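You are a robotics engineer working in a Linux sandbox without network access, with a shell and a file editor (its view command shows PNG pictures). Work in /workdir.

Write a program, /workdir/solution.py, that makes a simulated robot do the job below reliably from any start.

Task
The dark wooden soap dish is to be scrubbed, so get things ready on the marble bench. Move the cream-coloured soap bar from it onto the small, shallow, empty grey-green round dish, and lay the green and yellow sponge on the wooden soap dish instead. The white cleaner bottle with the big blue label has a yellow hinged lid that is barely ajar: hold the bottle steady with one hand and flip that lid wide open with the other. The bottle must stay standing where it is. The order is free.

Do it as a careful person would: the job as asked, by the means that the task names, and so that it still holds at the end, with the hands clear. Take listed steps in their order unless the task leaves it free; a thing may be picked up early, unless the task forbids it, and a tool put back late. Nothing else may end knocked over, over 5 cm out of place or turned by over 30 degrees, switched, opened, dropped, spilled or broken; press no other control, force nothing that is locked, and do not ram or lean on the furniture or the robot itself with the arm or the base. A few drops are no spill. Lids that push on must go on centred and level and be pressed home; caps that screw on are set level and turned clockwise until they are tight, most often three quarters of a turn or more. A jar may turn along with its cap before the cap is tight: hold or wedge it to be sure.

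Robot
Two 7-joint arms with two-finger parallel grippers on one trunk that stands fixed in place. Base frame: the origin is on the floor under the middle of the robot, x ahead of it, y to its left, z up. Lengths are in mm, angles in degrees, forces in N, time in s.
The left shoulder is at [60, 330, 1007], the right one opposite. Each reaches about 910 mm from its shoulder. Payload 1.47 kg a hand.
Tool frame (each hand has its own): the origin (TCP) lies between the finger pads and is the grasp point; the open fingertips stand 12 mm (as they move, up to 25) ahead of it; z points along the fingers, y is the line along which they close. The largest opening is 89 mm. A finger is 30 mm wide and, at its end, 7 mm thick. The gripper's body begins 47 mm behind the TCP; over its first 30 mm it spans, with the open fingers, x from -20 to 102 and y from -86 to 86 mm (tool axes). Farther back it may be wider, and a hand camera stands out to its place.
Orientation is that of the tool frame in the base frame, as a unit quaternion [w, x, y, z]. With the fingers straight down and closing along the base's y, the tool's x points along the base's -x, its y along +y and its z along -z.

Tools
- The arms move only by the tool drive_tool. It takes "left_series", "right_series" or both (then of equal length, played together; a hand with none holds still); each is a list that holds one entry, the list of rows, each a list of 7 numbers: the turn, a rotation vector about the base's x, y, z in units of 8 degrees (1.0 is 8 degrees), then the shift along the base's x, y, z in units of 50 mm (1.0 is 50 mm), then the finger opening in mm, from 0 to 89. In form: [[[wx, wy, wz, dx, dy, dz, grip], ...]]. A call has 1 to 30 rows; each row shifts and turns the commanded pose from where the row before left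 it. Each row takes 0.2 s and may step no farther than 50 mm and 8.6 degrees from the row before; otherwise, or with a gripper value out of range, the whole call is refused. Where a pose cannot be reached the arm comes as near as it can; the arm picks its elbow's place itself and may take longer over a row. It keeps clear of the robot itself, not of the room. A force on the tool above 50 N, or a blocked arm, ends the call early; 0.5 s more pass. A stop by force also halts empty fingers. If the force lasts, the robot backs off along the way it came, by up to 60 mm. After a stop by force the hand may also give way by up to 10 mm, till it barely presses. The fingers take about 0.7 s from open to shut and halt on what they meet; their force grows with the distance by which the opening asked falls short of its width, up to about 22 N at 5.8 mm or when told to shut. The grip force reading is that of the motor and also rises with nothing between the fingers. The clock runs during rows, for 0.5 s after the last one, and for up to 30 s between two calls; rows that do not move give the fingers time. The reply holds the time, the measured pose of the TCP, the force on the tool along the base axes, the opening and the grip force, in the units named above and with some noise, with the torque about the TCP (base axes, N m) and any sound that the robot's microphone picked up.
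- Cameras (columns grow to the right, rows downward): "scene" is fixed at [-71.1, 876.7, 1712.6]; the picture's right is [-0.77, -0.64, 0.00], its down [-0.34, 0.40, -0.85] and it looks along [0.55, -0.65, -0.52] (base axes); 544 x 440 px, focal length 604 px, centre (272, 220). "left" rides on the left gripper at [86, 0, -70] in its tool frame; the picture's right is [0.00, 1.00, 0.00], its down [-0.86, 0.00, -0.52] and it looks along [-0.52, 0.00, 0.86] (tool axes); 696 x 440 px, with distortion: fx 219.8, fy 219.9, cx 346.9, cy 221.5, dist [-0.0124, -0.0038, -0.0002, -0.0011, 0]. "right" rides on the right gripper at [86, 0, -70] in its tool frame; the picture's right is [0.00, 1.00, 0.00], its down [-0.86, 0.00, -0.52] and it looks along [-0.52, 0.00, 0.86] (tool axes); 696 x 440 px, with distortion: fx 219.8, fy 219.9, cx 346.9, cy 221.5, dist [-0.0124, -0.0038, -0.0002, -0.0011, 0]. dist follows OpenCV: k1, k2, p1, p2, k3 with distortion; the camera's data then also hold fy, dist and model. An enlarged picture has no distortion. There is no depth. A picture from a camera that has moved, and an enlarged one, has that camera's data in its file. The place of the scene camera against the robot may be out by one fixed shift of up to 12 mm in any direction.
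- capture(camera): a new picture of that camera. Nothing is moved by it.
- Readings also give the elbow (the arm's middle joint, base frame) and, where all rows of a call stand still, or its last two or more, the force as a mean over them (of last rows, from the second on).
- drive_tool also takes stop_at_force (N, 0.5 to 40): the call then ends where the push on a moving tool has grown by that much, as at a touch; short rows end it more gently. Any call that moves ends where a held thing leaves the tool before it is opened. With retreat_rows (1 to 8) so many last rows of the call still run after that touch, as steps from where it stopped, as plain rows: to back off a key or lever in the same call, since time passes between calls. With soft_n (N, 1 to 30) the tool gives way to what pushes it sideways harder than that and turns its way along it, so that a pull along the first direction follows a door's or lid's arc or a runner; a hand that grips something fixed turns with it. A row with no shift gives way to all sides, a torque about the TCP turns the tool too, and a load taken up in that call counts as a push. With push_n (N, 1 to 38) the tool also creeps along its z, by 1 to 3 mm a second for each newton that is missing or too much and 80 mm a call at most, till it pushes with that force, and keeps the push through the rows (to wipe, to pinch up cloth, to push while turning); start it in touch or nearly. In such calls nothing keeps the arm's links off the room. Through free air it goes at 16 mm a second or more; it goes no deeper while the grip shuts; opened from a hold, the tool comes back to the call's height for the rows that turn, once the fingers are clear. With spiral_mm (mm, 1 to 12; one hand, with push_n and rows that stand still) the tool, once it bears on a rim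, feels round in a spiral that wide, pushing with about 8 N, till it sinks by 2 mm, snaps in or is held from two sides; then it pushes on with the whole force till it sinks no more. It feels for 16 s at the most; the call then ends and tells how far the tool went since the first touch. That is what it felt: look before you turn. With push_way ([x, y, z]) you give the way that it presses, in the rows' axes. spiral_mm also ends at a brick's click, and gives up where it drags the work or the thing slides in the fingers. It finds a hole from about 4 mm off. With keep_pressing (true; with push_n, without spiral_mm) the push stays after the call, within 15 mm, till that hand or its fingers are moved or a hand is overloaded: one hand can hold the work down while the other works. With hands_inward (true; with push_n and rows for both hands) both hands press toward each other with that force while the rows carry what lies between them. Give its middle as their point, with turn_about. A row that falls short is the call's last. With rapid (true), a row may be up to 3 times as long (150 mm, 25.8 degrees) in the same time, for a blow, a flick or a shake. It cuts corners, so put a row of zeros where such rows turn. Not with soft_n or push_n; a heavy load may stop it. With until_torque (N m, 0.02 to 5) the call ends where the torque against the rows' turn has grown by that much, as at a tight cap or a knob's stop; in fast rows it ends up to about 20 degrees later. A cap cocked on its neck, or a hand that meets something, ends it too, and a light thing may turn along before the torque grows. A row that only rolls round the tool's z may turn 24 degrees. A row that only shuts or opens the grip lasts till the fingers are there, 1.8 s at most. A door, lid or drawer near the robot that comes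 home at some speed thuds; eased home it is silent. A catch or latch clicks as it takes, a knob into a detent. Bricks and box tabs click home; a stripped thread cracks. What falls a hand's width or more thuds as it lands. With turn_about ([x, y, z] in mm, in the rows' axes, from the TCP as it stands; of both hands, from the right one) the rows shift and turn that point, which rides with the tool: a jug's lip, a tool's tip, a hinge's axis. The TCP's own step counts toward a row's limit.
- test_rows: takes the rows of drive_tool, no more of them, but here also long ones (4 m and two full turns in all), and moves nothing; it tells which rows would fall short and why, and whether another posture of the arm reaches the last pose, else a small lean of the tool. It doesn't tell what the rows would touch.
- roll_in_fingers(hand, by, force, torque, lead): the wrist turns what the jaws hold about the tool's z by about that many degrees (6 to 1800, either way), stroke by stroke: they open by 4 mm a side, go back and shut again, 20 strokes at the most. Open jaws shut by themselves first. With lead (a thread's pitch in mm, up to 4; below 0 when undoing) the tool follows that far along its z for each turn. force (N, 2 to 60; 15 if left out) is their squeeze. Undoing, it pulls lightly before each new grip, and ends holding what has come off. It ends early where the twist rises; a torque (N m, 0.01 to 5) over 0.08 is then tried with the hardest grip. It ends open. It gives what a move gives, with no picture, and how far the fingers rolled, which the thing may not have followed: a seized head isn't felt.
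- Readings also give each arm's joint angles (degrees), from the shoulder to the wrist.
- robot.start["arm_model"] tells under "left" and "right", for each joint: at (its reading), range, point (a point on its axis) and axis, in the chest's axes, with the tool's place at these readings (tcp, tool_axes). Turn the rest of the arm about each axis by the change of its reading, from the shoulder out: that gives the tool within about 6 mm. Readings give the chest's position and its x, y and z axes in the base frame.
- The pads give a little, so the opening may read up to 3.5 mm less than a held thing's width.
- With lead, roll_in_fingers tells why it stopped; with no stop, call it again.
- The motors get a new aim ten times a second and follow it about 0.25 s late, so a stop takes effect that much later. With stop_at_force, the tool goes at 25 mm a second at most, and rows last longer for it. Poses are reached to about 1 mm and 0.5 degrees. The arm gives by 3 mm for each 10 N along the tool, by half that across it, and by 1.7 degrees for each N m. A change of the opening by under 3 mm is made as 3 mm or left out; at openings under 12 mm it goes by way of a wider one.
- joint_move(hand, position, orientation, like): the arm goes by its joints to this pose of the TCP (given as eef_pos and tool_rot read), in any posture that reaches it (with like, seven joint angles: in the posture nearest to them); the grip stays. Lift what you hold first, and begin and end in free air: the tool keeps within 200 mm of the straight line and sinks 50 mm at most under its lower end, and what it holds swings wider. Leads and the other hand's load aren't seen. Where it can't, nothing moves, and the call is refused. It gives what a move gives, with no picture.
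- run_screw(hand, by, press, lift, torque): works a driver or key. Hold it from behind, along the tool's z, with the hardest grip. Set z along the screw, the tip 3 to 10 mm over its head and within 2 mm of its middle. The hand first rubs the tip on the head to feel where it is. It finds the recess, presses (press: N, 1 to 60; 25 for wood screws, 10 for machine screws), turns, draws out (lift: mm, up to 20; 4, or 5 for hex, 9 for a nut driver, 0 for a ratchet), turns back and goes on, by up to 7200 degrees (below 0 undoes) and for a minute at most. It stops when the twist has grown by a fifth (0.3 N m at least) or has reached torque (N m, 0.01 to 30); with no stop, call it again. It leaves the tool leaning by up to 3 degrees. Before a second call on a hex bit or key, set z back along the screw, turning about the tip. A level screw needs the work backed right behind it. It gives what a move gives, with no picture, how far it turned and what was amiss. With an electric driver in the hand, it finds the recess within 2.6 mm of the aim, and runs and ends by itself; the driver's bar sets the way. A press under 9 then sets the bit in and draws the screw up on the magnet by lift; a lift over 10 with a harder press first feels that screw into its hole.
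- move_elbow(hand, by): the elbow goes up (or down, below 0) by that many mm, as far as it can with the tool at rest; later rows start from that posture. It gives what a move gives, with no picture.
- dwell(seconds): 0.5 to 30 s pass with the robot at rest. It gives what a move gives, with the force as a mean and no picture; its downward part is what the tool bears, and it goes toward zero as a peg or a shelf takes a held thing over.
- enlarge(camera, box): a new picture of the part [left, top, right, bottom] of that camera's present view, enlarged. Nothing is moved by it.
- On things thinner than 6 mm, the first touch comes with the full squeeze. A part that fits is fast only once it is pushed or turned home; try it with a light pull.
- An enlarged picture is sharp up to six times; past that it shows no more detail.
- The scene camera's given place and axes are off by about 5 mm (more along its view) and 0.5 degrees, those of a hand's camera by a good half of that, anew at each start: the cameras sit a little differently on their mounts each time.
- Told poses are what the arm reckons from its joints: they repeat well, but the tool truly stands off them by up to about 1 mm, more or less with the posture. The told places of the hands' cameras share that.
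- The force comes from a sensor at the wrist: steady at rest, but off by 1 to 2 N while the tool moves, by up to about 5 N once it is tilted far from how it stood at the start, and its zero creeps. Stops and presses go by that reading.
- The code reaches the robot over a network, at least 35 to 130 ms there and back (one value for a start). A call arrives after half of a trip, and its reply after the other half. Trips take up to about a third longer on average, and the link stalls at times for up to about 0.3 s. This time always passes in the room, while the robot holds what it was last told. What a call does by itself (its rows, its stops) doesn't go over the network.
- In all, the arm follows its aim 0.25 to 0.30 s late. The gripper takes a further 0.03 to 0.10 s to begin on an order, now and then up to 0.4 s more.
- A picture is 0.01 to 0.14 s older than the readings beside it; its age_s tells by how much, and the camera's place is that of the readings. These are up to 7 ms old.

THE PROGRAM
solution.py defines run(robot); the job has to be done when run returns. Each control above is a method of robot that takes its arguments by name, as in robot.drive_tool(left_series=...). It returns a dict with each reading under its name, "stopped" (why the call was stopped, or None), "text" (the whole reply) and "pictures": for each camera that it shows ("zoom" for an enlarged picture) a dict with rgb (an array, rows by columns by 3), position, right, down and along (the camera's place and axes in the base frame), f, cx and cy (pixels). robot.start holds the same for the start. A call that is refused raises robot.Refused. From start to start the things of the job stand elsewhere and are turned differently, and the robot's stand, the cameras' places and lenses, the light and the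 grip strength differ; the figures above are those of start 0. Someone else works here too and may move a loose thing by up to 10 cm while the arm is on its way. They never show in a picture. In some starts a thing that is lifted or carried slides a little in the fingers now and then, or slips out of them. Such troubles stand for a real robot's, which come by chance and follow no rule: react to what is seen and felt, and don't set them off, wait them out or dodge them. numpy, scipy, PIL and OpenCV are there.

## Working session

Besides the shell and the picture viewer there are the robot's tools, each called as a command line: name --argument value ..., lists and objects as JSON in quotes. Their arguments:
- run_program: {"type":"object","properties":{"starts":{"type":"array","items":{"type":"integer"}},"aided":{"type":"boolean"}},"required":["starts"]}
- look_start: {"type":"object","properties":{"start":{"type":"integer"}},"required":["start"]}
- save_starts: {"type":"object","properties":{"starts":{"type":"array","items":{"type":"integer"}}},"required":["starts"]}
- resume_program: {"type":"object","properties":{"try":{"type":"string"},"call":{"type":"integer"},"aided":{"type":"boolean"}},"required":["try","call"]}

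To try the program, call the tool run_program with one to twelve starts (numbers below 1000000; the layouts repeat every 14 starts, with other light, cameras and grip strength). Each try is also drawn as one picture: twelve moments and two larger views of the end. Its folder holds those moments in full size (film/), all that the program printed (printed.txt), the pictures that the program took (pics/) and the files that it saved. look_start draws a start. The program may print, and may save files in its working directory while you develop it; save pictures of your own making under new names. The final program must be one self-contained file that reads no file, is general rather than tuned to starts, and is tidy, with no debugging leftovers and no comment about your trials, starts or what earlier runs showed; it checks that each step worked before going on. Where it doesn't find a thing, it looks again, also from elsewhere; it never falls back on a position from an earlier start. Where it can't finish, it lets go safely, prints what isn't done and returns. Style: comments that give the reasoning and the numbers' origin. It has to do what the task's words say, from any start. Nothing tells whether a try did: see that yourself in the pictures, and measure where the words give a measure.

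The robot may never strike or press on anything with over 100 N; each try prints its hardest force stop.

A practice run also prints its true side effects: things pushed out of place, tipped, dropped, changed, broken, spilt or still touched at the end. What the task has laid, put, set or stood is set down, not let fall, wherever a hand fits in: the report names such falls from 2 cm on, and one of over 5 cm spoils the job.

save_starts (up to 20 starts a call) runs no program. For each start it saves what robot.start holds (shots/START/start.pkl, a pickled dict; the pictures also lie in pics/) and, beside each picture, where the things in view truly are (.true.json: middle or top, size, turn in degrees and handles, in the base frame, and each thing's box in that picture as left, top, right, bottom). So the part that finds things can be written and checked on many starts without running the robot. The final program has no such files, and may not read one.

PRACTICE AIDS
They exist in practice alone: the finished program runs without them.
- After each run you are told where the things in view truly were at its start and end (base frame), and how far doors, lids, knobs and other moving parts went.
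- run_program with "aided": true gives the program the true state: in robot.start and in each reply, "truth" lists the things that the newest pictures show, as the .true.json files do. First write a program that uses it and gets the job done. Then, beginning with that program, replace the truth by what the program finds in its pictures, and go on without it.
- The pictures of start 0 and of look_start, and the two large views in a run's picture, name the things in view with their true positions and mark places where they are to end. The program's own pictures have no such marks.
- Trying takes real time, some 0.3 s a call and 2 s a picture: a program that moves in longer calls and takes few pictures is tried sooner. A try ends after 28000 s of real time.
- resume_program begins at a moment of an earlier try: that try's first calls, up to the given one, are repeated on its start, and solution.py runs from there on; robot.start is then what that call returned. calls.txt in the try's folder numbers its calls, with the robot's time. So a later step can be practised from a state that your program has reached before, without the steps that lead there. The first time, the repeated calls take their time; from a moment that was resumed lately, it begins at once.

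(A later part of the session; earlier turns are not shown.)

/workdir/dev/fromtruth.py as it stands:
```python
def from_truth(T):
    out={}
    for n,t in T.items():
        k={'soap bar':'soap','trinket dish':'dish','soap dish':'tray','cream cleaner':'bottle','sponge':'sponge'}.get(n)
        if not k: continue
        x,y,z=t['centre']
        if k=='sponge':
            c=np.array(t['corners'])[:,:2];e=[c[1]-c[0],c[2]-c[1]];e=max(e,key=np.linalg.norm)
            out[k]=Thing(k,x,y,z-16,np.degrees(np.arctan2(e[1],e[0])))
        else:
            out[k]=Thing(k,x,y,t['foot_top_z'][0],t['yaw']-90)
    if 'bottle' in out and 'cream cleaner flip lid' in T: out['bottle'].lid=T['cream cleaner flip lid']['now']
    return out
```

```bash
cd /workdir && ls && cat build_dev.sh && wc -l src/*.py dev/*.py && cat src/a_head.py src/b_arm.py
```

```text
build_aided.sh
build_dev.sh
dev
pics
runs
shots
solution.py
src
start0
tru.py
cd /workdir; cat src/a_head.py src/b_arm.py src/c_plan.py src/d_see.py src/e_act.py dev/fromtruth.py dev/debug.py > solution.py
  116 src/a_head.py
  121 src/b_arm.py
  343 src/c_plan.py
  377 src/d_see.py
  418 src/e_act.py
   40 dev/aided_eyes.py
   36 dev/data.py
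   32 dev/debug.py
   15 dev/drops.py
   13 dev/fromtruth.py
   47 dev/kin.py
   11 dev/mont.py
    8 dev/offline.py
   10 dev/resume.py
    9 dev/showlooks.py
 1596 total
"""Soap onto the round dish, sponge onto the soap dish, and the cleaner's lid flipped open.

Lengths are in mm, angles in degrees, forces in N; poses are 4 x 4 matrices in the base frame.
"""
from copy import copy
from dataclasses import dataclass, replace

import cv2
import numpy as np
from scipy import ndimage
from scipy.spatial.transform import Rotation

HANDS = ("left", "right")
OTHER = {"left": "right", "right": "left"}
SIDE = {"left": 1, "right": -1}

# The workplace and the things, as measured in enlarged pictures.
BENCH_Z = 840.0                      # height of the marble top
SIZE = {                             # length, width, height
    "soap": (92.0, 67.0, 34.0),
    "sponge": (93.0, 63.0, 32.0),
    "tray": (103.0, 78.0, 10.0),     # the dark wooden soap dish
    "dish": (87.0, 87.0, 20.0),      # the grey-green round dish
    "bottle": (46.0, 80.0, 205.0),   # its "length" runs from the hinge to the lid's tab
}
SEAT = {"tray": 5.0, "dish": 20.0}   # a load lies on the tray's floor, but on the dish's rim
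CAP_RADIUS = 20.0
HINGE_HEIGHT = 207.0                 # over the bench, at the back of the cap
LID_STOP = 150.0                     # the lid's angle when it is wide open

OPEN = 89.0                          # the widest opening of the fingers
# The openings asked to hold a load: the full force on the slippery soap, about 8 N on the sponge.
SQUEEZE = {"soap": 55.0, "sponge": 42.0}

RANDOM = np.random.default_rng(0)    # for the planners' samples


class Retry(Exception):
    """A step did not go as planned; the hands are to be freed and the bench looked at anew."""


@dataclass
class Thing:
    name: str
    x: float
    y: float
    z: float                         # of its underside
    yaw: float                       # direction of its length
    lid: float = 0.0                 # the bottle's lid angle

    @property
    def pose(self):
        return pose([self.x, self.y, self.z], about("z", self.yaw))

    def distance(self, other):
        return float(np.hypot(self.x - other.x, self.y - other.y))


# ---------------------------------------------------------------- geometry

def about(axis, angle):
    """Rotation matrices about a base axis, for one angle or an array of them."""
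    angle = np.radians(np.asarray(angle, float))
    vectors = angle.reshape(-1, 1) * np.eye(3)["xyz".index(axis)]
    return Rotation.from_rotvec(vectors).as_matrix().reshape(angle.shape + (3, 3))


def vector(x, y, z):
    return np.stack(np.broadcast_arrays(x, y, z), -1).astype(float)


def pose(position=(0, 0, 0), rotation=np.eye(3)):
    position = np.asarray(position, float)
    out = np.zeros(np.broadcast_shapes(position.shape[:-1], rotation.shape[:-2]) + (4, 4))
    out[..., :3, :3], out[..., :3, 3], out[..., 3, 3] = rotation, position, 1
    return out


def aim(azimuth, pitch, roll=0):
    """A tool that points toward azimuth and down by pitch; at roll 0 its camera is on top."""
    return about("z", azimuth) @ about("y", 90 + np.asarray(pitch)) @ about("z", 180 + np.asarray(roll))


def raised(poses, by):
    return pose(vector(0, 0, by)) @ poses


def backed(poses, by):
    """The same poses drawn back along the fingers."""
    return poses @ pose(vector(0, 0, -np.asarray(by)))


def carried(poses, points):
    """Points given in the frame of each pose, in the base frame."""
    return np.asarray(points, float) @ np.swapaxes(poses[..., :3, :3], -1, -2) + poses[..., None, :3, 3]


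def wrap(angle, period=360.0):
    return (angle + period / 2) % period - period / 2


def between(a, b, steps):
    """The straight way from poses a to poses b, without a; the steps are the first axis."""
    a, b = np.broadcast_arrays(a, b)
    turn = b[..., :3, :3] @ np.swapaxes(a[..., :3, :3], -1, -2)
    turn = Rotation.from_matrix(turn.reshape(-1, 3, 3)).as_rotvec()
    return np.array([
        pose(a[..., :3, 3] + s * (b[..., :3, 3] - a[..., :3, 3]),
             Rotation.from_rotvec(s * turn).as_matrix().reshape(a.shape[:-2] + (3, 3)) @ a[..., :3, :3])
        for s in np.arange(1, steps + 1) / steps])


def combinations(*choices):
    return [grid.ravel() for grid in np.meshgrid(*choices, indexing="ij")]


# ---------------------------------------------------------------- the robot's body

def fingertip(opening):
    """How far the fingertips stand ahead of the TCP: 25 shut, 20.5 at 60 mm, 12 wide open."""
    return 25 - 13 * (opening / OPEN) ** 2.7


def finger_balls(opening):
    """Balls (x, y, z, radius; tool frame) that cover the two finger plates."""
    return np.array([(x, side * (opening / 2 + 6), fingertip(opening) - back, 8)
                     for side in (-1, 1) for x in (-8, 8) for back in (7, 19, 31)])


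def hand_balls(opening):
    """Balls that cover the rest of the hand, whose outline was taken with the other hand's camera."""
    tip = fingertip(opening)
    balls = [(0, side * (opening / 2 + out), tip - back, 13)                  # knuckles
             for side in (-1, 1) for out, back in ((13, 44), (24, 60), (30, 76))]
    balls += [(x, y, -57, 13) for x in (-14, 14) for y in (-38, -13, 13, 38)]   # palm
    balls += [(0, y, z, r) for y in (-22, 22) for z, r in ((-82, 32), (-118, 36))]
    balls += [(0, 0, -155, 43), (0, 0, -200, 46), (0, 0, -250, 52)]           # flange and last link
    balls += [(-42, 0, -100, 30)]                                             # box under the body
    balls += [(90, 0, -81, 21), (62, 0, -102, 12)]                            # camera and its stalk
    return np.array(balls)


def load_balls(name):
    """Balls that cover the soap or the sponge, in its own frame."""
    length, width, height = SIZE[name]
    r = height / 2
    return np.array([(x * (length / 2 - r + 3), y * (width / 2 - r + 3), r, r)
                     for x in (-1, 0, 1) for y in (-1, 1)])


def placed(poses, balls):
    centres = carried(poses, balls[:, :3])
    return np.concatenate([centres, np.broadcast_to(balls[:, 3:], centres.shape[:-1] + (1,))], -1)


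class Arm:
    """Kinematics of one arm, for many postures at once."""

    def __init__(self, start, hand):
        model = start["arm_model"][hand]
        origin, axes = np.array(start["chest position"]), np.array(start["chest axes"])
        self.side = SIDE[hand]
        self.zero = np.array(model["at"])
        self.points = np.array(model["point"]) @ axes + origin
        self.axes = np.array(model["axis"]) @ axes
        self.axes /= np.linalg.norm(self.axes, axis=1, keepdims=True)
        self.tool = pose(np.array(model["tcp"]) @ axes + origin,
                         Rotation.from_matrix((np.array(model["tool_axes"]) @ axes).T).as_matrix())
        # Stay 6 degrees off the stops, short of a straight elbow (joint 4 at 23), and with the
        # wrist (joint 6) bent so little that the camera cannot meet the forearm.
        self.low, self.high = np.array(model["range"]).T + [[6], [-6]]
        self.low[3], self.high[3], self.high[5] = 40, 160, 105

    def chain(self, q):
        """Tool poses, and a point and the direction of each joint's axis."""
        angle = np.radians(q - self.zero)[..., None, None]
        rotation, shift = np.broadcast_to(np.eye(3), q.shape[:-1] + (3, 3)), 0
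        points, axes = [], []
        for i in range(7):
            points.append(rotation @ self.points[i] + shift)
            axes.append(rotation @ self.axes[i])
            k, a = np.cross(np.eye(3), self.axes[i]), angle[..., i, :, :]
            rotation = rotation @ (np.eye(3) + np.sin(a) * k + (1 - np.cos(a)) * (k @ k))
            shift = points[i] - rotation @ self.points[i]
        return pose(shift, rotation) @ self.tool, np.stack(points, -2), np.stack(axes, -2)

    def solve(self, goals, q, steps, free=np.ones(7)):
        """Least-change steps toward the goals, which is how drive_tool moves the joints too."""
        lever = 200.0                # a radian of turn weighs as much as this many mm
        for _ in range(steps):
            tool, points, axes = self.chain(q)
            twist = np.cross(tool[:, :3, :3], goals[..., :3, :3], axis=-2).sum(-1) / 2
            miss = np.concatenate([goals[..., :3, 3] - tool[:, :3, 3], lever * twist], -1)
            rates = np.concatenate([np.cross(axes, tool[:, None, :3, 3] - points), lever * axes], -1)
            rates = rates * free[:, None]
            change = np.degrees(rates @ np.linalg.solve(
                rates.transpose(0, 2, 1) @ rates + 100 * np.eye(6), miss[..., None]))[..., 0]
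            q = q + change * 30 / np.maximum(30, np.abs(change).max(1, keepdims=True))
        facing = (tool[:, :3, :3] * goals[..., :3, :3]).sum((-1, -2)) > 2.9
        return q, facing & (np.linalg.norm(miss, axis=1) < 2)

    def allowed(self, q):
        return ((q >= self.low) & (q <= self.high)).all(-1)

    def postures(self, goals):
        """Elbow-up postures for the goals: the wrist bent either way, the elbow swung or not.

        Returns the index of the goal and the joint angles of each posture found.
        """
        index, swing, bend = combinations(np.arange(len(goals)), (-35, 0, 35), (-1, 1))
        goals = goals[index]
        wrist = backed(goals, 250)[:, :2, 3] - self.points[0, :2]
        q = np.zeros((len(index), 7))
        q[:, 0] = -self.side * np.degrees(np.arctan2(wrist[:, 1], wrist[:, 0])) - swing
        q[:, 1:4] = vector(15, swing, 100)
        # Seed the wrist with the z-y-z angles from the straight wrist to the goal.
        straight = self.chain(q)[0][:, :3, :3]
        r = straight.transpose(0, 2, 1) @ goals[:, :3, :3]
        q[:, 4] = -self.side * np.degrees(np.arctan2(-bend * r[:, 1, 2], -bend * r[:, 0, 2]))
        q[:, 5] = bend * np.degrees(np.arccos(np.clip(r[:, 2, 2], -1, 1)))
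        q[:, 6] = -self.side * np.degrees(np.arctan2(-bend * r[:, 2, 1], bend * r[:, 2, 0]))
        q, reached = self.solve(goals, q, 14, free=np.array([1, 1, 0, 1, 1, 1, 1]))
        q[:, [4, 6]] = wrap(q[:, [4, 6]])
        good = reached & self.allowed(q)
        return index[good], q[good]

    def balls(self, q, opening):
        """Balls that cover the arm and hand, and those of the fingers apart."""
        tool, points, _ = self.chain(q)
        shoulder, elbow, wrist = points[..., 0, :], points[..., 3, :], points[..., 5, :]
        centres = [(shoulder + elbow) / 2] + [elbow + s * (wrist - elbow) for s in np.linspace(0, 1, 7)]
        centres = np.stack(centres, -2)
        radii = np.array([70, 80, 70, 62, 58, 58, 60, 64.0])[:, None]
        links = np.concatenate([centres, np.broadcast_to(radii, centres.shape[:-1] + (1,))], -1)
        return np.concatenate([links, placed(tool, hand_balls(opening))], -2), placed(tool, finger_balls(opening))
```

```bash
cd /workdir && cat src/c_plan.py
```

```text
# ---------------------------------------------------------------- planning

def box_gap(balls, frame, centre, size):
    """The least distance from the balls (last axis but one) to a box given in frame."""
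    local = (balls[..., :3] - frame[:3, 3]) @ frame[:3, :3] - centre
    outside = np.maximum(np.abs(local) - np.array(size) / 2, 0)
    return (np.sqrt((outside * outside).sum(-1)) - balls[..., 3]).min(-1)


def ball_gap(balls, others):
    a, b = balls[..., :3].astype(np.float32), others[:, :3].astype(np.float32)
    squares = (a * a).sum(-1)[..., None] + (b * b).sum(-1) - 2 * a @ b.T
    return ((np.sqrt(np.maximum(squares, 0)) - others[:, 3].astype(np.float32)).min(-1) - balls[..., 3]).min(-1)


def boxes(thing):
    """Boxes (name, centre, size; in the thing's frame) that hold it."""
    length, width, height = SIZE[thing.name]
    if thing.name != "bottle":
        return [(thing.name, (0, 0, height / 2), (length, width, height))]
    # The bottle narrows to its neck from 150 mm up. A raised lid stands up to 45 mm over
    # the hinge and, wide open, reaches 42 mm behind it.
    back, top = (25, 230) if thing.lid < 30 else (62, 235 if thing.lid > 130 else 252)
    return [("bottle", (0, 0, 82), (length, width, 164)), ("bottle", (0, 0, 172), (42, 56, 16)),
            ("neck", (0, 0, 192), (40, 40, 26)),
            ("lid", ((25 - back) / 2, 0, (195 + top) / 2), (25 + back, 42, top - 195))]


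@dataclass
class Leg:
    """A stretch of a planned motion, for many candidates at once."""
    poses: np.ndarray                # steps x candidates x 4 x 4
    opening: float
    touches: tuple = ()              # what the fingers and the load may come close to
    load: np.ndarray = None          # candidates x balls x 4, in the tool frame


@dataclass
class Room:
    """What an arm has to keep clear of: the bench, the things, the clutter and the other arm."""
    things: dict
    bench: object                    # a Bench, or None until it has been seen
    other_arm: np.ndarray = None     # its balls
    ignored: tuple = ()

    # The gap that must be kept, and the gap from which on nothing more is gained. The tall
    # bottle would topple, so it gets more room than the flat things; the clutter's map
    # overstates heights, so it may be grazed.
    GAPS = {"bottle": (7, 45), "lid": (9, 45), "arm": (20, 70), "clutter": (-15, 35)}
    FLAT = (3, 22)

    def gaps(self, balls, skip=()):
        if "bench" not in skip:
            yield "bench", (balls[..., 2] - balls[..., 3]).min(-1) - BENCH_Z
        for thing in self.things.values():
            for name, centre, size in boxes(thing):
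                if name not in skip + self.ignored:
                    yield name, box_gap(balls, thing.pose, centre, size)
        if self.bench is not None:
            yield "clutter", self.bench.gap(balls)
        else:                        # unseen, anything may stand on it up to 300 mm high
            yield "clutter", box_gap(balls, np.eye(4), (1000, 0, BENCH_Z), (1040, 3000, 600))
        if self.other_arm is not None:
            yield "arm", ball_gap(balls, self.other_arm)

    def near_by(self, thing):
        """What the fingers that hold the thing cannot help coming close to."""
        return (thing.name, "bench", *(name for name in SEAT if name in self.things
                                       and self.things[name].distance(thing) < ON_TOP))

    def crowding(self, arm, q, opening, touches=(), load=None):
        """Per obstacle, how much too near the arm comes: 0 with room to spare, 1 at the limit."""
        body, fingers = arm.balls(q, opening)
        if load is not None:
            tool = arm.chain(q)[0]
            fingers = np.concatenate(
                [fingers, np.concatenate([carried(tool, load[..., :3]), load[..., 3:]], -1)], -2)
        out = {}
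        for name, gap in [*self.gaps(body), *self.gaps(fingers, touches)]:
            least, ample = self.GAPS.get(name, self.FLAT)
            out[name] = np.maximum(out.get(name, 0), (ample - gap) / (ample - least))
        return out

    def rate(self, arm, index, q, legs):
        """Follow candidates (index) through the legs from postures q.

        Returns the rows of q that get through, their costs and their last postures.
        """
        rows, cost, worst = np.arange(len(q)), np.zeros(len(q)), {}
        for leg in legs:
            for goals in leg.poses:
                if not len(rows):
                    return rows, cost[rows], q
                before = q
                q, good = arm.solve(goals[index[rows]], q, 4)
                step = np.abs(q - before).max(1)
                good &= arm.allowed(q) & (step < 45)       # a larger step is a wrist flipping over
                # A stretched elbow and a straight wrist both make the arm's answer uncertain.
                near = {"stretch": (60 - q[:, 3]) / 25, "straight": (22 - np.abs(q[:, 5])) / 22}
                near.update(self.crowding(arm, q, leg.opening, leg.touches,
                                          None if leg.load is None else leg.load[index[rows]]))
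                for name, value in near.items():
                    seen = worst.setdefault(name, np.zeros(len(cost)))
                    seen[rows] = np.maximum(seen[rows], value)
                    good &= value <= 1
                cost[rows] += step / 400
                rows, q = rows[good], q[good]
        for name, seen in worst.items():
            cost += (3 if name in self.GAPS else 1) * seen ** 2
        return rows, cost[rows], q


@dataclass
class Plan:
    hand: str
    cost: float
    posture: np.ndarray              # the joint angles in which to begin
    grasp: np.ndarray = None         # the tool's pose in the thing's frame
    way: np.ndarray = None           # the tool poses through which a load is carried
    goal: Thing = None


STAND_OFF = 110.0                    # a hand looks at its work from this far back along the fingers
ON_TOP = 35.0                        # a load whose middle is this near to a dish's lies on it


def grasps(name):
    """Grasps across the width, and their costs. For more reach the hand leans along the load.

    Less gladly it is tilted sideways or, on the soap, whose turn on the round dish is free,
    swivelled. The fingers' lowest corner stays 9 mm over the underside, and so 4 mm over the
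    tray's rim, or, less gladly, high enough to clear a dish that stands close by.
    """
    _, width, height = SIZE[name]
    azimuth, lean, roll, clear, tilt, swivel = combinations(
        (0, 180), np.arange(0, 51, 10), (0, 180), (9, 24), (0, -15, 15), (0, -15, 15) if name == "soap" else (0,))
    cost = lean / 100 + (clear - 9) / 3 + np.abs(tilt) / 5 + np.abs(swivel) / 5
    cost += (roll == 180) * (lean / 40) ** 2             # a camera under a leaning hand sees poorly
    # A tilted hand is always low, and 3 mm lower still, or its upper finger would hardly bite.
    usable, clear = (tilt == 0) | (clear == 9), clear - 3 * (tilt != 0)
    sunk = fingertip(SQUEEZE[name] if name == "sponge" else width)
    reach = sunk * np.cos(np.radians(lean)) + 15.5 * np.sin(np.radians(lean)) + width / 2 * np.tan(np.radians(np.abs(tilt)))
    grasp = pose([0, 0, height / 2], about("z", swivel) @ about("x", tilt)) @ pose(
        vector(0, 0, clear + reach - height / 2), aim(azimuth, 90 - lean, roll))
    return grasp[usable], cost[usable]


def carry_ways(bench, thing, goal, count):
    """Random ways for the thing to the goal: lifted, over two points, and above the goal.

    What slips from a low hand lands softly where it was, so height costs, and so does
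    coming near the bench's edge. Returns poses (4 x count), the goal's yaws and the costs.
    """
    if np.isnan(goal.yaw):
        turn = RANDOM.uniform(-180, 180, count)
    else:
        turn = wrap(goal.yaw - thing.yaw, 180) + 180 * RANDOM.choice([-1, 0, 0, 1], count)
    low = max(thing.z + 25, goal.z + 25, BENCH_Z + 30)
    height = low + RANDOM.choice([0, 0, 0, 0, 25, 90, 230], count)
    start, end = np.array([thing.x, thing.y]), np.array([goal.x, goal.y])
    spread = RANDOM.choice([0, 0.1, 0.25], count)[:, None] * (thing.distance(goal) + 100)
    detour = RANDOM.normal(size=(count, 2)) * spread
    poses, least_x = [], min(thing.x, goal.x)
    for share, z in ((0, low), (1 / 3, height), (2 / 3, height), (1, low)):
        xy, yaw = np.tile(start + share * (end - start), (count, 1)), thing.yaw + share * turn
        if 0 < share < 1:
            xy += detour + RANDOM.normal(size=(count, 2)) * spread / 2
            yaw += RANDOM.normal(size=count) * spread[:, 0] / 5
        least_x = np.minimum(least_x, xy[:, 0])
        poses.append(pose(vector(xy[:, 0], xy[:, 1], z), about("z", yaw)))
    poses = np.array(poses)
    length = np.linalg.norm(np.diff(poses[..., :3, 3], axis=0), axis=-1).sum(0)
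    cost = length / 500 + (height - low) / 40 + (np.maximum(0, bench.front + 45 - least_x) / 20) ** 2
    return poses, thing.yaw + turn, cost


def plan_move(room, arm, hand, thing, goal, count):
    """Choose grasp, posture and way together, since the grasp decides how far the arm reaches."""
    grasp, grasp_cost = grasps(thing.name)
    at = thing.pose @ grasp
    index, first = arm.postures(backed(at, STAND_OFF))
    room = replace(room, things={**room.things, thing.name: thing})
    legs = [Leg(between(backed(at, STAND_OFF), at, 3), OPEN, room.near_by(thing))]
    rows, cost, q = room.rate(arm, index, first, legs)
    if not len(rows):
        return None
    # Draw the ways' grasps, the cheaper ones more often.
    cost = cost + grasp_cost[index[rows]]
    odds = 1 / (3 + cost - cost.min()) ** 2
    pick = RANDOM.choice(len(rows), count, p=odds / odds.sum())
    grasp, first = grasp[index[rows[pick]]], first[rows[pick]]
    way, yaw, way_cost = carry_ways(room.bench, thing, goal, count)
    way, down = way @ grasp, pose([goal.x, goal.y, goal.z], about("z", yaw)) @ grasp
    load, held = placed(np.linalg.inv(grasp), load_balls(thing.name)), SQUEEZE[thing.name]
    steps = int(np.clip(thing.distance(goal) / 130 + 2, 3, 6))
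    legs = [Leg(way[:1], held, room.near_by(thing), load),
            *(Leg(between(a, b, steps), held, (), load) for a, b in zip(way, way[1:])),
            Leg(down[None], held, room.near_by(goal), load),
            Leg(between(down, backed(down, 80), 2), OPEN, room.near_by(goal))]
    rows, rated, _ = replace(room, ignored=(thing.name,)).rate(arm, np.arange(count), q[pick], legs)
    if not len(rows):
        return None
    total = rated + way_cost[rows] + cost[pick[rows]]
    best = rows[total.argmin()]
    return Plan(hand, total.min(), first[best], grasp[best], way[:, best], replace(goal, yaw=yaw[best]))


def resting_places(room, thing, goal):
    """Bare spots where the thing could change hands, those with the least detour first."""
    x = room.bench.front + RANDOM.uniform(55, 270, 400)
    y = RANDOM.uniform(min(thing.y, goal.y) - 100, max(thing.y, goal.y) + 60, 400)
    yaw = RANDOM.uniform(-90, 90, 400)
    balls = placed(pose(vector(x, y, BENCH_Z), about("z", yaw)), load_balls(thing.name))
    gap = np.min([gap for _, gap in room.gaps(balls, (thing.name, "bench"))], 0)
    detour = np.hypot(x - thing.x, y - thing.y) + np.hypot(x - goal.x, y - goal.y)
    # Both arms reach best near the middle.
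    order = np.argsort(detour + 0.5 * np.abs(y) + RANDOM.uniform(0, 150, 400))
    return [Thing(thing.name, x[i], y[i], BENCH_Z, yaw[i]) for i in order if gap[i] > 25]


def plan_delivery(rooms, arms, thing, goal):
    """The next move toward the goal: straight there, or to a spot where a hand can take it on."""
    def best_move(start, end, count):
        plans = [plan_move(rooms[hand], arms[hand], hand, start, end, count) for hand in HANDS]
        return min(filter(None, plans), key=lambda plan: plan.cost, default=None)

    best = best_move(thing, goal, 3000)
    least = best.cost if best else np.inf
    relay = 1.5                      # the cost of setting down and picking up once more
    for spot in resting_places(replace(rooms["left"], other_arm=None), thing, goal)[:40]:
        if least < 4.5:              # roomy enough to search no further
            break
        second = best_move(spot, goal, 500)
        if second and second.cost + relay < least:
            first = best_move(thing, spot, 500)
            if first and first.cost + relay + second.cost < least:
                best, least = first, first.cost + relay + second.cost
    return best


HOLD_STAND_OFF = 115.0


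def holds():
    """Grasps on the bottle's straight part, across its thickness or, less gladly, its width."""
    azimuth, pitch, roll, height = combinations((0, 90, 180, 270), (0, 15, 30), (0, 180), (90, 125))
    wide = azimuth % 180 == 0
    # Across the thickness the TCP stops short of the middle, to keep the palm off the bottle.
    short = np.where(wide, 0, 12) + pitch / 2
    tool = pose(vector(0, 0, height), aim(azimuth, pitch, roll))
    return pose(about("z", azimuth) @ vector(-short, 0, 0)[..., None] @ [1]) @ tool, 2.5 * wide + pitch / 60


def hinge(bottle):
    """The hinge's frame: x toward the shut lid's tab, y along the hinge, z up."""
    return bottle.pose @ pose([-CAP_RADIUS, 0, HINGE_HEIGHT])


def flips():
    """Ways to use one finger of the open hand as a spatula under the lid.

    Its pad faces up and 30 degrees toward the hinge, and an edge of it, the nose, goes into
    the gap: the tip when the hand comes from the front, a long edge when it comes from the
    side. Coming from the front the finger has to slope down, to pass over the cap later.
    Returns the tool poses with the nose at the hinge, and their costs.
    """
    side, extra, finger = combinations(np.arange(-120, 121, 15), (-12, 0, 10), (-1, 1))
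    pitch = np.maximum(0, 32 * np.cos(np.radians(side)) + extra)
    z = aim(180 + side, pitch)[..., 2]
    normal = np.array([-0.5, 0, 0.866])
    normal = normal - z * (z @ normal)[:, None]
    y = -finger[:, None] * normal / np.linalg.norm(normal, axis=1, keepdims=True)
    rotation = np.stack([np.cross(y, z), y, z], -1)
    inward = -rotation[:, 0, [0, 2]] / np.linalg.norm(rotation[:, 0, [0, 2]], axis=1, keepdims=True)
    nose = vector(15.5 * np.clip(inward[:, 0] / 0.7, -1, 1), finger * OPEN / 2,
                  fingertip(OPEN) - 8 * np.clip(1 - inward[:, 1] / 0.7, 0, 1))
    return pose(rotation=rotation) @ pose(-nose), np.maximum(0, np.abs(side) - 60) / 40 + np.abs(extra) / 30


def nose_at(bottle, flip, radius, angle):
    """The tool poses that put the nose at this radius and angle about the hinge."""
    angle = np.radians(angle)
    return hinge(bottle) @ pose(vector(radius * np.cos(angle), 0, radius * np.sin(angle))) @ flip


def flip_ready(bottle, flip):
    """Where the flipping hand waits and looks: in front of the gap and well back from it."""
    return backed(nose_at(bottle, flip, 58, 9), 60)


def rate_flips(room, arm, bottle, flip, index, q):
    sweep = np.array([nose_at(bottle, flip, r, a) for r, a in ((58, 9), (34, 16), (31, 60), (31, 100), (31, 145))])
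    away = raised(sweep[-1], 45)
    legs = [Leg(np.array([*sweep, away, backed(away, 70)]), OPEN, ("neck",))]
    return replace(room, ignored=("lid",)).rate(arm, index, q, legs)


def plan_flip(room, arms, bottle):
    """The best pair of a hold for one hand and a flip for the other, or None."""
    (hold, hold_cost), (flip, flip_cost) = holds(), flips()
    # A lid that stands half open takes up all the room that it will sweep through.
    swept, best = replace(room, things={**room.things, "bottle": replace(bottle, lid=90)}), None
    for holder in HANDS:
        flipper, at = OTHER[holder], bottle.pose @ hold
        index, first = arms[holder].postures(backed(at, HOLD_STAND_OFF))
        legs = [Leg(between(backed(at, HOLD_STAND_OFF), at, 3), OPEN, ("bottle",))]
        rows, rated, held = swept.rate(arms[holder], index, first, legs)
        rated = rated + hold_cost[index[rows]]
        which, ready = arms[flipper].postures(flip_ready(bottle, flip))
        usable = rate_flips(room, arms[flipper], bottle, flip, which, ready)[0]
        which, ready = which[usable], ready[usable]
        for k in np.argsort(rated)[:12]:
            both = replace(room, other_arm=np.concatenate(arms[holder].balls(held[k], 60)))
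            ok, cost, _ = rate_flips(both, arms[flipper], bottle, flip, which, ready)
            cost = cost + flip_cost[which[ok]] + rated[k]
            if len(ok) and (best is None or cost.min() < best[0].cost):
                row = ok[cost.argmin()]
                best = (Plan(holder, cost.min(), first[rows[k]], hold[index[rows[k]]]),
                        Plan(flipper, cost.min(), ready[row], flip[which[row]]))
    return best


def plan_transit(room, arm, start, end, opening, attempt):
    """A clear way in joint space, straight or over one random posture; None if there is none."""
    spread = RANDOM.uniform(0.1, 1, (300, 1)) * [25, 30, 20, 25, 40, 40, 40]
    via = (start + end) / 2 + RANDOM.normal(size=(300, 7)) * spread
    via[:, 1] = np.maximum(via[:, 1] - RANDOM.uniform(0, 30, 300), -50)   # leaning back lifts the hand
    via[0] = (start + end) / 2
    via = np.clip(via, np.minimum(arm.low, start), np.maximum(arm.high, start))
    share = np.linspace(0, 1, 11)[1:, None, None]
    q = np.concatenate([start + share * (via - start), via + share * (end - via)])
    ends = room.crowding(arm, np.array([start, end]), opening)
    cost = (np.abs(via - start).max(1) + np.abs(end - via).max(1)) / 200
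    cost[0] -= 0.15 if attempt == 0 else -9
    for name, value in room.crowding(arm, q, opening).items():
        value = value.max(0).clip(0)
        given = max(ends[name].max(), 0)
        cost += np.where(value > max(0.8, given + 0.02), np.inf, 3 * np.maximum(value, given) ** 2)
    if not np.isfinite(cost.min()):
        return None
    return [start, end] if cost.argmin() == 0 else [start, via[cost.argmin()], end]
```

```bash
cd /workdir && cat src/d_see.py
```

```text
# ---------------------------------------------------------------- seeing

# A hand's camera on its tool, from the robot's description.
MOUNT = pose([86, 0, -70], np.array([[0, 1, 0], [-0.856, 0, -0.517], [-0.517, 0, 0.856]]).T)


def circle(count):
    angle = np.arange(count) * 2 * np.pi / count
    return np.stack([np.cos(angle), np.sin(angle)], -1)


def mean_seen(values, axis):
    """The mean over what is in sight (not NaN); 0 where nothing is."""
    return np.nansum(values, axis) / np.maximum(np.isfinite(values).sum(axis), 1)


def climb(score, best, step, levels):
    """Pattern search: the best of a grid of five values a parameter, then of one half as wide."""
    grid = np.array(combinations(*len(step) * [(0, -1, 1, -2, 2)])).T * step
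    for level in range(levels):
        trials = best + grid / 2 ** level
        best = trials[score(trials, step[0] / 2 ** level).argmax()]
    return best


class View:
    """A picture of a hand's camera, which truly stands off its told place by shift (its own axes).

    Colours are kept as logarithms, so that their differences are the same under any exposure
    and colour cast, and as three tints: brightness, green over red and green over blue.
    """

    def __init__(self, picture, shift):
        rgb, self.f = picture["rgb"], picture["f"]
        self.centre = np.array([picture["cx"], picture["cy"]]) - 0.5
        if picture.get("dist") is not None:
            lens = np.array([[self.f, 0, self.centre[0]], [0, picture["fy"], self.centre[1]], [0, 0, 1]])
            rgb = cv2.undistort(rgb, lens, np.array(picture["dist"]))
        self.axes = np.array([picture[axis] for axis in ("right", "down", "along")])
        self.origin = picture["position"] + shift @ self.axes
        colour = np.log(cv2.GaussianBlur(rgb.astype(np.float32), (0, 0), 0.8) + 8)
        self.tints = colour @ np.float32([[1 / 3, 1 / 3, 1 / 3], [-1, 1, 0], [0, 1, -1]]).T

    def depth(self, points):
        return (points - self.origin) @ self.axes[2]

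    def project(self, points):
        local = (points - self.origin) @ self.axes.T
        return self.centre + self.f * local[..., :2] / np.maximum(local[..., 2:], 1)

    def sample(self, image, points):
        """The image's values at points (two or more axes of them); NaN outside the picture."""
        pixels = self.project(points).astype(np.float32).reshape(-1, points.shape[-2], 2)
        values = cv2.remap(image, pixels, None, cv2.INTER_LINEAR, borderValue=(np.nan,) * 3)
        return values.reshape(points.shape[:-1] + image.shape[2:])

    def rise(self, image, edges, outward, band):
        """How much higher the image is just inside the edges than just outside them."""
        band = max(band, 1.2 * self.depth(edges.reshape(-1, 3)[0]) / self.f)
        return self.sample(image, edges - band * outward) - self.sample(image, edges + band * outward)

    def without(self, things=(), balls=()):
        """This view with the pixels that the things and balls take up blanked out (NaN)."""
        corners = np.array(combinations(*3 * [(-0.5, 0.5)])).T
        shapes = [carried(thing.pose, centre + corners * np.add(size, 6))
                  for thing in things for _, centre, size in boxes(thing)]
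        for ball in balls:
            ray = ball[:3] - self.origin
            side = np.cross(ray, self.axes[2] + 0.01)
            across = np.array([side, np.cross(ray, side)])
            across /= np.linalg.norm(across, axis=1, keepdims=True)
            shapes.append(ball[:3] + 1.1 * ball[3] * circle(12) @ across)
        view = copy(self)
        view.tints = self.tints.copy()
        for points in shapes:
            pixels = self.project(points[self.depth(points) > 10]).astype(np.int32)
            if len(pixels):
                cv2.fillConvexPoly(view.tints, cv2.convexHull(pixels), (np.nan,) * 3)
        return view


def camera_shift(view, opening):
    """How far a hand's camera is off its told place, from its fingers before the light marble.

    Also returns the share of the fingers' outline that stood out.
    """
    tool = pose(view.origin, view.axes.T) @ np.linalg.inv(MOUNT)
    tip, pad, along = fingertip(opening), opening / 2, np.linspace(0, 1, 12)[:, None]
    edges, outward = [], []
    for side in (-1, 1):
        # The plate's edges that make its outline: ends, and the outward direction.
        for start, end, out in (((15.5, pad + 6.5, tip - 2), (15.5, pad + 6.5, tip - 10), (0, 1, 0)),
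                                ((15.5, pad + 2, tip), (15.5, pad + 5.5, tip), (0.8, 0, 0.6)),
                                ((11, pad, tip), (-11, pad, tip), (0, -1, 0)),
                                ((-15.5, pad, tip - 5), (-15.5, pad, tip - 26), (0, -1, 0))):
            edges.append((start + along * np.subtract(end, start)) * [1, side, 1])
            outward.append(np.tile(np.multiply(out, [1, side, 1]), (12, 1)))
    edges, outward = carried(tool, np.concatenate(edges)), np.concatenate(outward) @ tool[:3, :3].T
    darkness = -view.tints[..., 0]

    def score(shifts, band):
        rise = view.rise(darkness, edges - (shifts @ view.axes)[:, None], outward, band)
        return np.nan_to_num(np.tanh(1.5 * np.maximum(rise, 0))).mean(1)

    shift = climb(score, np.zeros(3), [2.5, 2.5, 2.5], 5)
    # The plates' rounded edges bias this by a constant, measured on things at known places.
    return shift + [0, 0.5, -2.4], score(shift[None], 1)[0]


class Bench:
    """The bench top as a grid: its front edge, its views against the marble, and its clutter."""
    CELL = 4.0
    LEVELS = np.arange(4, 240, 8)    # heights at which clutter is looked for

    def __init__(self, views):
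        # The front edge is where the dark floor gives way to the light marble.
        x, y = np.arange(400.0, 700, 2), np.arange(-300.0, 301, 10)
        bright = np.hstack([view.sample(view.tints, vector(x[:, None], y, BENCH_Z))[..., 0] for view in views])
        self.front = x[ndimage.gaussian_filter1d(np.nanmedian(bright, 1), 4, order=1).argmax()]
        self.x, self.y = np.meshgrid(self.front + np.arange(12, 520, self.CELL),
                                     np.arange(-640, 640, self.CELL), indexing="ij")
        self.views = [self.against_marble(view) for view in views]
        self.distances = None

    def against_marble(self, view):
        """Light and lens shade the marble smoothly: fit a quadric to it, shunning what lies on it."""
        def terms(pixels):
            u, v = np.moveaxis((pixels - view.centre) / view.f, -1, 0)
            return np.stack([np.ones_like(u), u, v, u * u, u * v, v * v], -1)

        points = vector(self.x, self.y, BENCH_Z)[:106:2, ::2]    # the back is too crowded
        tints = view.sample(view.tints, points)
        seen = np.isfinite(tints[..., 0])
        basis, tints = terms(view.project(points[seen])), tints[seen]
        marble = np.median(tints, 0)
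        for spread in (0.3, 0.2, 0.1, 0.1, 0.07, 0.07):
            weight = 1 / (1 + (((tints - marble) * [1, 3, 3] / spread) ** 2).sum(1, keepdims=True))
            fit = np.linalg.lstsq(weight * basis, weight * tints, rcond=None)[0]
            marble = basis @ fit
        view = copy(view)
        pixels = np.moveaxis(np.indices(view.tints.shape[:2])[::-1], 0, -1)
        view.tints = (view.tints - terms(pixels) @ fit).astype(np.float32)
        return view

    def patches(self, images, z, size):
        """The three patches at height z where the images (one a view) are highest: x, y and mean."""
        layers = [view.sample(image, vector(self.x, self.y, z)) for view, image in zip(self.views, images)]
        mean = ndimage.uniform_filter(mean_seen(layers, 0), int(size / self.CELL) | 1)
        for _ in range(3):
            best = np.unravel_index(mean.argmax(), mean.shape)
            yield self.x[best], self.y[best], mean[best]
            mean[np.hypot(self.x - self.x[best], self.y - self.y[best]) < 60] = 0

    def map_clutter(self, things):
        """Clutter may stand wherever no camera sees marble, from the bench top up."""
        points = vector(self.x, self.y, BENCH_Z + self.LEVELS[:, None, None])[:, ::2, ::2]
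        votes = []
        for view in self.views:
            bright, green_red, green_blue = np.moveaxis(view.without(things).tints, -1, 0)
            # The limits let the marble's veins and most shadows pass.
            foreign = np.maximum(bright / 0.15, -bright / 0.45) ** 2 + (green_red / 0.09) ** 2 + (green_blue / 0.12) ** 2
            foreign = cv2.morphologyEx(np.float32(foreign > 1), cv2.MORPH_CLOSE, np.ones((7, 7)))
            votes.append(view.sample(np.where(np.isnan(bright), bright, foreign), points))
        # One camera alone cannot tell a height, and may be seeing a shadow: count that as low.
        taken = np.where(self.LEVELS[:, None, None] < 16, mean_seen(votes, 0), np.mean(votes, 0)) > 0.7
        self.distances = ndimage.distance_transform_edt(~np.logical_and.accumulate(taken), 8)

    def gap(self, balls):
        """The least distance from the balls to the clutter, whose map has cells of 8 mm."""
        cells = (balls[..., [2, 0, 1]] - [BENCH_Z + self.LEVELS[0], self.x[0, 0], self.y[0, 0]]) / 8
        inside = np.clip(cells, 0, np.subtract(self.distances.shape, 1))
        distance = self.distances[tuple(np.moveaxis(np.round(inside).astype(int), -1, 0))]
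        return (np.hypot(distance, 8 * np.linalg.norm(cells - inside, axis=-1)) - balls[..., 3]).min(-1)


@dataclass
class Look:
    """How a flat thing looks, as measured in pictures."""
    tints: tuple                     # of its top, against the marble's
    spread: tuple                    # by how much they may differ
    mix: tuple                       # the mix of tints in which its outline is a step of about 1
    corner: float                    # the radius of its corners
    shows: tuple                     # from and to which height it has this colour and outline


LOOKS = {
    "soap": Look((0.26, 0, 0.04), (0.12, 0.08, 0.07), (5, 0, 3), 4, (3, 32)),
    "sponge": Look((-0.85, 0.5, 0.3), (0.4, 0.15, 0.15), (0, 4, 0), 8, (25, 32)),
    "tray": Look((-0.9, -0.07, -0.02), (0.3, 0.08, 0.08), (-2, 0, 0), 5, (1, 9)),
    "dish": Look((-0.23, 0.12, -0.02), (0.25, 0.05, 0.06), (0, 14, 0), 43.4, (8, 20)),
}


def outline(name):
    """Points round a flat thing and the outward directions at them."""
    half, corner = np.array(SIZE[name][:2]) / 2, LOOKS[name].corner
    ring = circle(96)
    ring = ring / np.abs(ring).max(1, keepdims=True) * half
    core = np.clip(ring, corner - half, half - corner)
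    outward = (ring - core) / np.linalg.norm(ring - core, axis=1, keepdims=True)
    return vector(*(core + corner * outward).T, 0), vector(*outward.T, 0)


def outline_support(views, thing, trials, band):
    """Per trial (x, y, yaw) and stretch of the outline, how clear an edge lies there: up to 1.

    Half of it is for a step toward the thing's colour, half for a sharp step of any kind,
    which is what remains in a shadow. A mean along each stretch cancels the marble's veins.
    """
    look = LOOKS[thing.name]
    frames = pose(vector(trials[:, 0], trials[:, 1], thing.z), about("z", trials[:, 2]))
    points, outward = outline(thing.name)
    points, outward = carried(frames, points), outward @ np.swapaxes(frames[:, :3, :3], 1, 2)

    def support(view, heights):
        rise = view.rise(view.tints, points + vector(0, 0, heights), outward, band)
        rise = rise.reshape(len(trials), -1, 4, 3).mean(2)
        step = np.tanh(np.maximum(rise @ look.mix, -0.3))
        return (step + np.tanh(((rise * [10, 15, 15]) ** 2).sum(-1))) / 2

    out = []
    for view in views:
        # A side that faces the camera ends at its lower edge, the others at the upper one.
        facing = ((view.origin - points) * outward).sum(-1) > 0
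        found = support(view, np.where(facing, *look.shows))
        if thing.name == "soap":     # its sides may be as dull as the marble, so that only its top shows
            top = support(view, look.shows[1])
            found = 0.75 * np.fmax(found, top) + 0.25 * np.fmin(found, top)
        out.append(found)
    return np.concatenate(out, 1)


def fit_flat(views, guess, reach):
    """The best outline within reach of the guess, its mean support, and how much of it is in sight.

    With no reach the guess is only refined, by up to 7 mm and 10 degrees.
    """
    def score(trials, band):
        # A hidden stretch counts as a fair one, or fits would shun whatever hides the thing.
        return np.nan_to_num(outline_support(views, guess, trials, band), nan=0.3).mean(1)

    turns = guess.name != "dish"
    shifts, yaws = np.arange(-reach, reach + 1, 6), np.arange(-90, 90, 10) if turns and reach else [0]
    trials = [guess.x, guess.y, guess.yaw] + np.array(combinations(shifts, shifts, yaws)).T
    fits = np.array([climb(score, trial, [2, 2, 3 * turns], 3) for trial in trials[np.argsort(-score(trials, 4))[:6]]])
    x, y, yaw = best = fits[score(fits, 1).argmax()]
    support = outline_support(views, guess, best[None], 1.5)[0]
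    return replace(guess, x=x, y=y, yaw=yaw), mean_seen(support, 0), np.isfinite(support).mean() * len(views)


def find_flat(bench, name, heights, hiding):
    """The thing, lying at one of the heights, anywhere on the bench; None if it is not in sight."""
    look, views = LOOKS[name], [view.without(hiding) for view in bench.views]
    alike = [np.exp(-0.5 * (((view.tints - look.tints) / look.spread) ** 2).sum(-1), dtype=np.float32) for view in views]
    # The things score 0.7 or more, and their look-alikes on the bench 0.5 or less.
    best, least = None, 0.6
    for x, y, colour in bench.patches(alike, np.mean(heights) + SIZE[name][2], 44):
        for z in heights if colour > 0.15 else ():
            thing, support, sight = fit_flat(views, Thing(name, x, y, z, 0.0), 18)
            score = support - 0.3 * (1 - colour) - 0.5 * max(0.9 - sight, 0)
            DEBUG("   cand", thing, round(support, 2), round(colour, 2), round(sight, 2), round(score, 2))
            if score > least:
                best, least = thing, score
    return best


def yellowness(view):
    """1 where the picture has the cap's yellow, 0 elsewhere, NaN where it is blanked out."""
    bright, green_red, green_blue = np.moveaxis(view.tints, -1, 0)
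    yellow = (green_blue > 0.65) & (green_red > -0.75) & (green_red < 0)
    if yellow.any():
        # Glare leaves the lid as pale as wood, but with more red in it than the cap has elsewhere.
        red = bright + (green_blue - 2 * green_red) / 3
        red -= np.median(red[yellow])
        yellow |= (green_blue > 0.22) & (green_red < -0.05) & (red > np.maximum(0.45 - 1.1 * green_blue, -0.02))
        yellow |= ndimage.binary_fill_holes(yellow) & (red > 0)
    return np.where(np.isnan(bright), bright, yellow)


def cap_parts(bottle):
    """Corner points of the cap's collar, of the lid and of the lid's tab, as fitted to pictures."""
    def disc(x, radius, low, high):
        return np.concatenate([vector(*(circle(20) * radius + [x, 0]).T, z) for z in (low, high)])

    lid = hinge(bottle) @ pose(rotation=about("y", -bottle.lid))
    return (carried(bottle.pose, disc(0, 19, 191, 204.5)), carried(lid, disc(CAP_RADIUS, 18.5, -2, 7.5)),
            carried(lid, np.array(combinations((38, 42.5), (-6, 6), (1, 4))).T))


def label_support(view, bottle, yaws):
    """For each yaw, how well the rims of the blue labels lie on steps from blue to white."""
    def on_body(face, y, z):         # the body's section is a superellipse
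        return vector(face * 23 * (1 - np.abs(y / 40) ** 2.8) ** (1 / 2.8), y, z)

    edges, outward, normals, share = [], [], [], np.linspace(0.04, 0.96, 24)
    for face, half, low, high in ((1, 37.5, 21, 134), (-1, 34, 26, 117)):
        across, up = half * (2 * share - 1), low + (high - low) * share
        for y, z, dy, dz in ((half, up, 1, 0), (-half, up, -1, 0), (across, high, 0, 1), (across, low, 0, -1)):
            edges.append(on_body(face, y, z))
            outward.append(on_body(face, y + dy, z + dz) - edges[-1])
            normals.append(np.abs(edges[-1]) ** 1.8 * np.sign(edges[-1]) / [23 ** 2.8, 40 ** 2.8, np.inf])
    turns = about("z", yaws)
    outward, normals = ((v / np.linalg.norm(v, axis=1)[:, None]) @ np.swapaxes(turns, 1, 2)
                        for v in (np.concatenate(outward), np.concatenate(normals)))
    edges = carried(pose([bottle.x, bottle.y, bottle.z], turns), np.concatenate(edges))
    rise = sum(view.rise(view.tints @ np.float32([0, 1, -1]), edges, outward, band) for band in (1.5, 3))
    facing = ((view.origin - edges) * normals).sum(-1) / np.linalg.norm(view.origin - edges, axis=-1)
    return np.nansum(np.tanh(1.5 * rise) * np.clip(facing / 0.2, 0, 1), 1)


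class CapFit:
    """Fits the silhouette of the bottle's cap and lid to the yellow in the views."""

    def __init__(self, views, guess):
        self.windows = []
        top = np.array([guess.x, guess.y, BENCH_Z + HINGE_HEIGHT])
        for view in views:
            # A window of 170 px at 1 mm each; 1 for yellow, -1 for anything else, 0 for unknown.
            scale = view.depth(top) / view.f
            corner = view.project(top) * scale - 85
            image = np.nan_to_num(2 * yellowness(view) - 1)
            image = cv2.warpAffine(image, np.c_[np.eye(2) * scale, -corner], (170, 170))
            self.windows.append((view, scale, corner, image))

    def silhouettes(self, bottle):
        parts = cap_parts(bottle)
        for view, scale, corner, image in self.windows:
            mask = np.zeros(image.shape, np.uint8)
            for points in parts:
                pixels = np.round((view.project(points) * scale - corner) * 16).astype(np.int32)
                cv2.fillConvexPoly(mask, cv2.convexHull(pixels), 1, shift=4)
            yield mask > 0, image

    def score(self, bottle):
        return sum(image[mask].sum() for mask, image in self.silhouettes(bottle))

    def refine(self, bottle, sizes, **steps):
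        """Change x, y or one of the fields in steps at a time, for as long as the fit gains by it."""
        best = self.score(bottle)
        for size in sizes:
            before = None
            while best != before:
                before = best
                for field, step in {"x": 1, "y": 1, **steps}.items():
                    for sign in (-1, 1):
                        trial = replace(bottle, **{field: getattr(bottle, field) + sign * size * step})
                        if 0 <= trial.lid <= LID_STOP + 5 and (score := self.score(trial)) > best:
                            bottle, best = trial, score
        return bottle

    def overlap(self, bottle):
        """Intersection over union of the silhouette and the yellow next to it."""
        both = either = 0
        for mask, image in self.silhouettes(bottle):
            nearby = ndimage.binary_dilation(mask, iterations=15)
            both += (mask & (image > 0)).sum()
            either += (mask & (image < 0)).sum() + (nearby & (image > 0)).sum()
        return both / max(either, 300)   # a sliver of under 300 mm2 proves little


def fit_bottle(views, guess):
    """The bottle whose cap is near the guess, at any yaw and lid angle; None if no cap fits there."""
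    cap, fits = CapFit(views, guess), []
    for lid in (20.0, 85.0, LID_STOP):
        starts = [cap.refine(replace(guess, yaw=yaw, lid=lid), (8, 4, 2)) for yaw in np.arange(0.0, 360, 30)]
        fits += [cap.refine(start, (2, 1, 0.4), yaw=4, lid=3) for start in sorted(starts, key=cap.score)[-3:]]
    bottle = max(fits, key=cap.score)
    if bottle.lid < 60:
        # A lid that is nearly shut looks much the same from all sides; the labels tell the yaw
        # better. Each view is centred on the cap by itself, which cancels its camera's error.
        yaws = bottle.yaw + np.arange(-40.0, 41)
        support = sum(label_support(view, CapFit([view], bottle).refine(bottle, (1, 0.4)), yaws) for view in views)
        bottle = cap.refine(replace(bottle, yaw=yaws[ndimage.gaussian_filter1d(support, 2).argmax()]), (1, 0.4), lid=3)
    DEBUG("   bottle", bottle, round(cap.overlap(bottle), 2))
    return bottle if cap.overlap(bottle) > 0.6 else None
```

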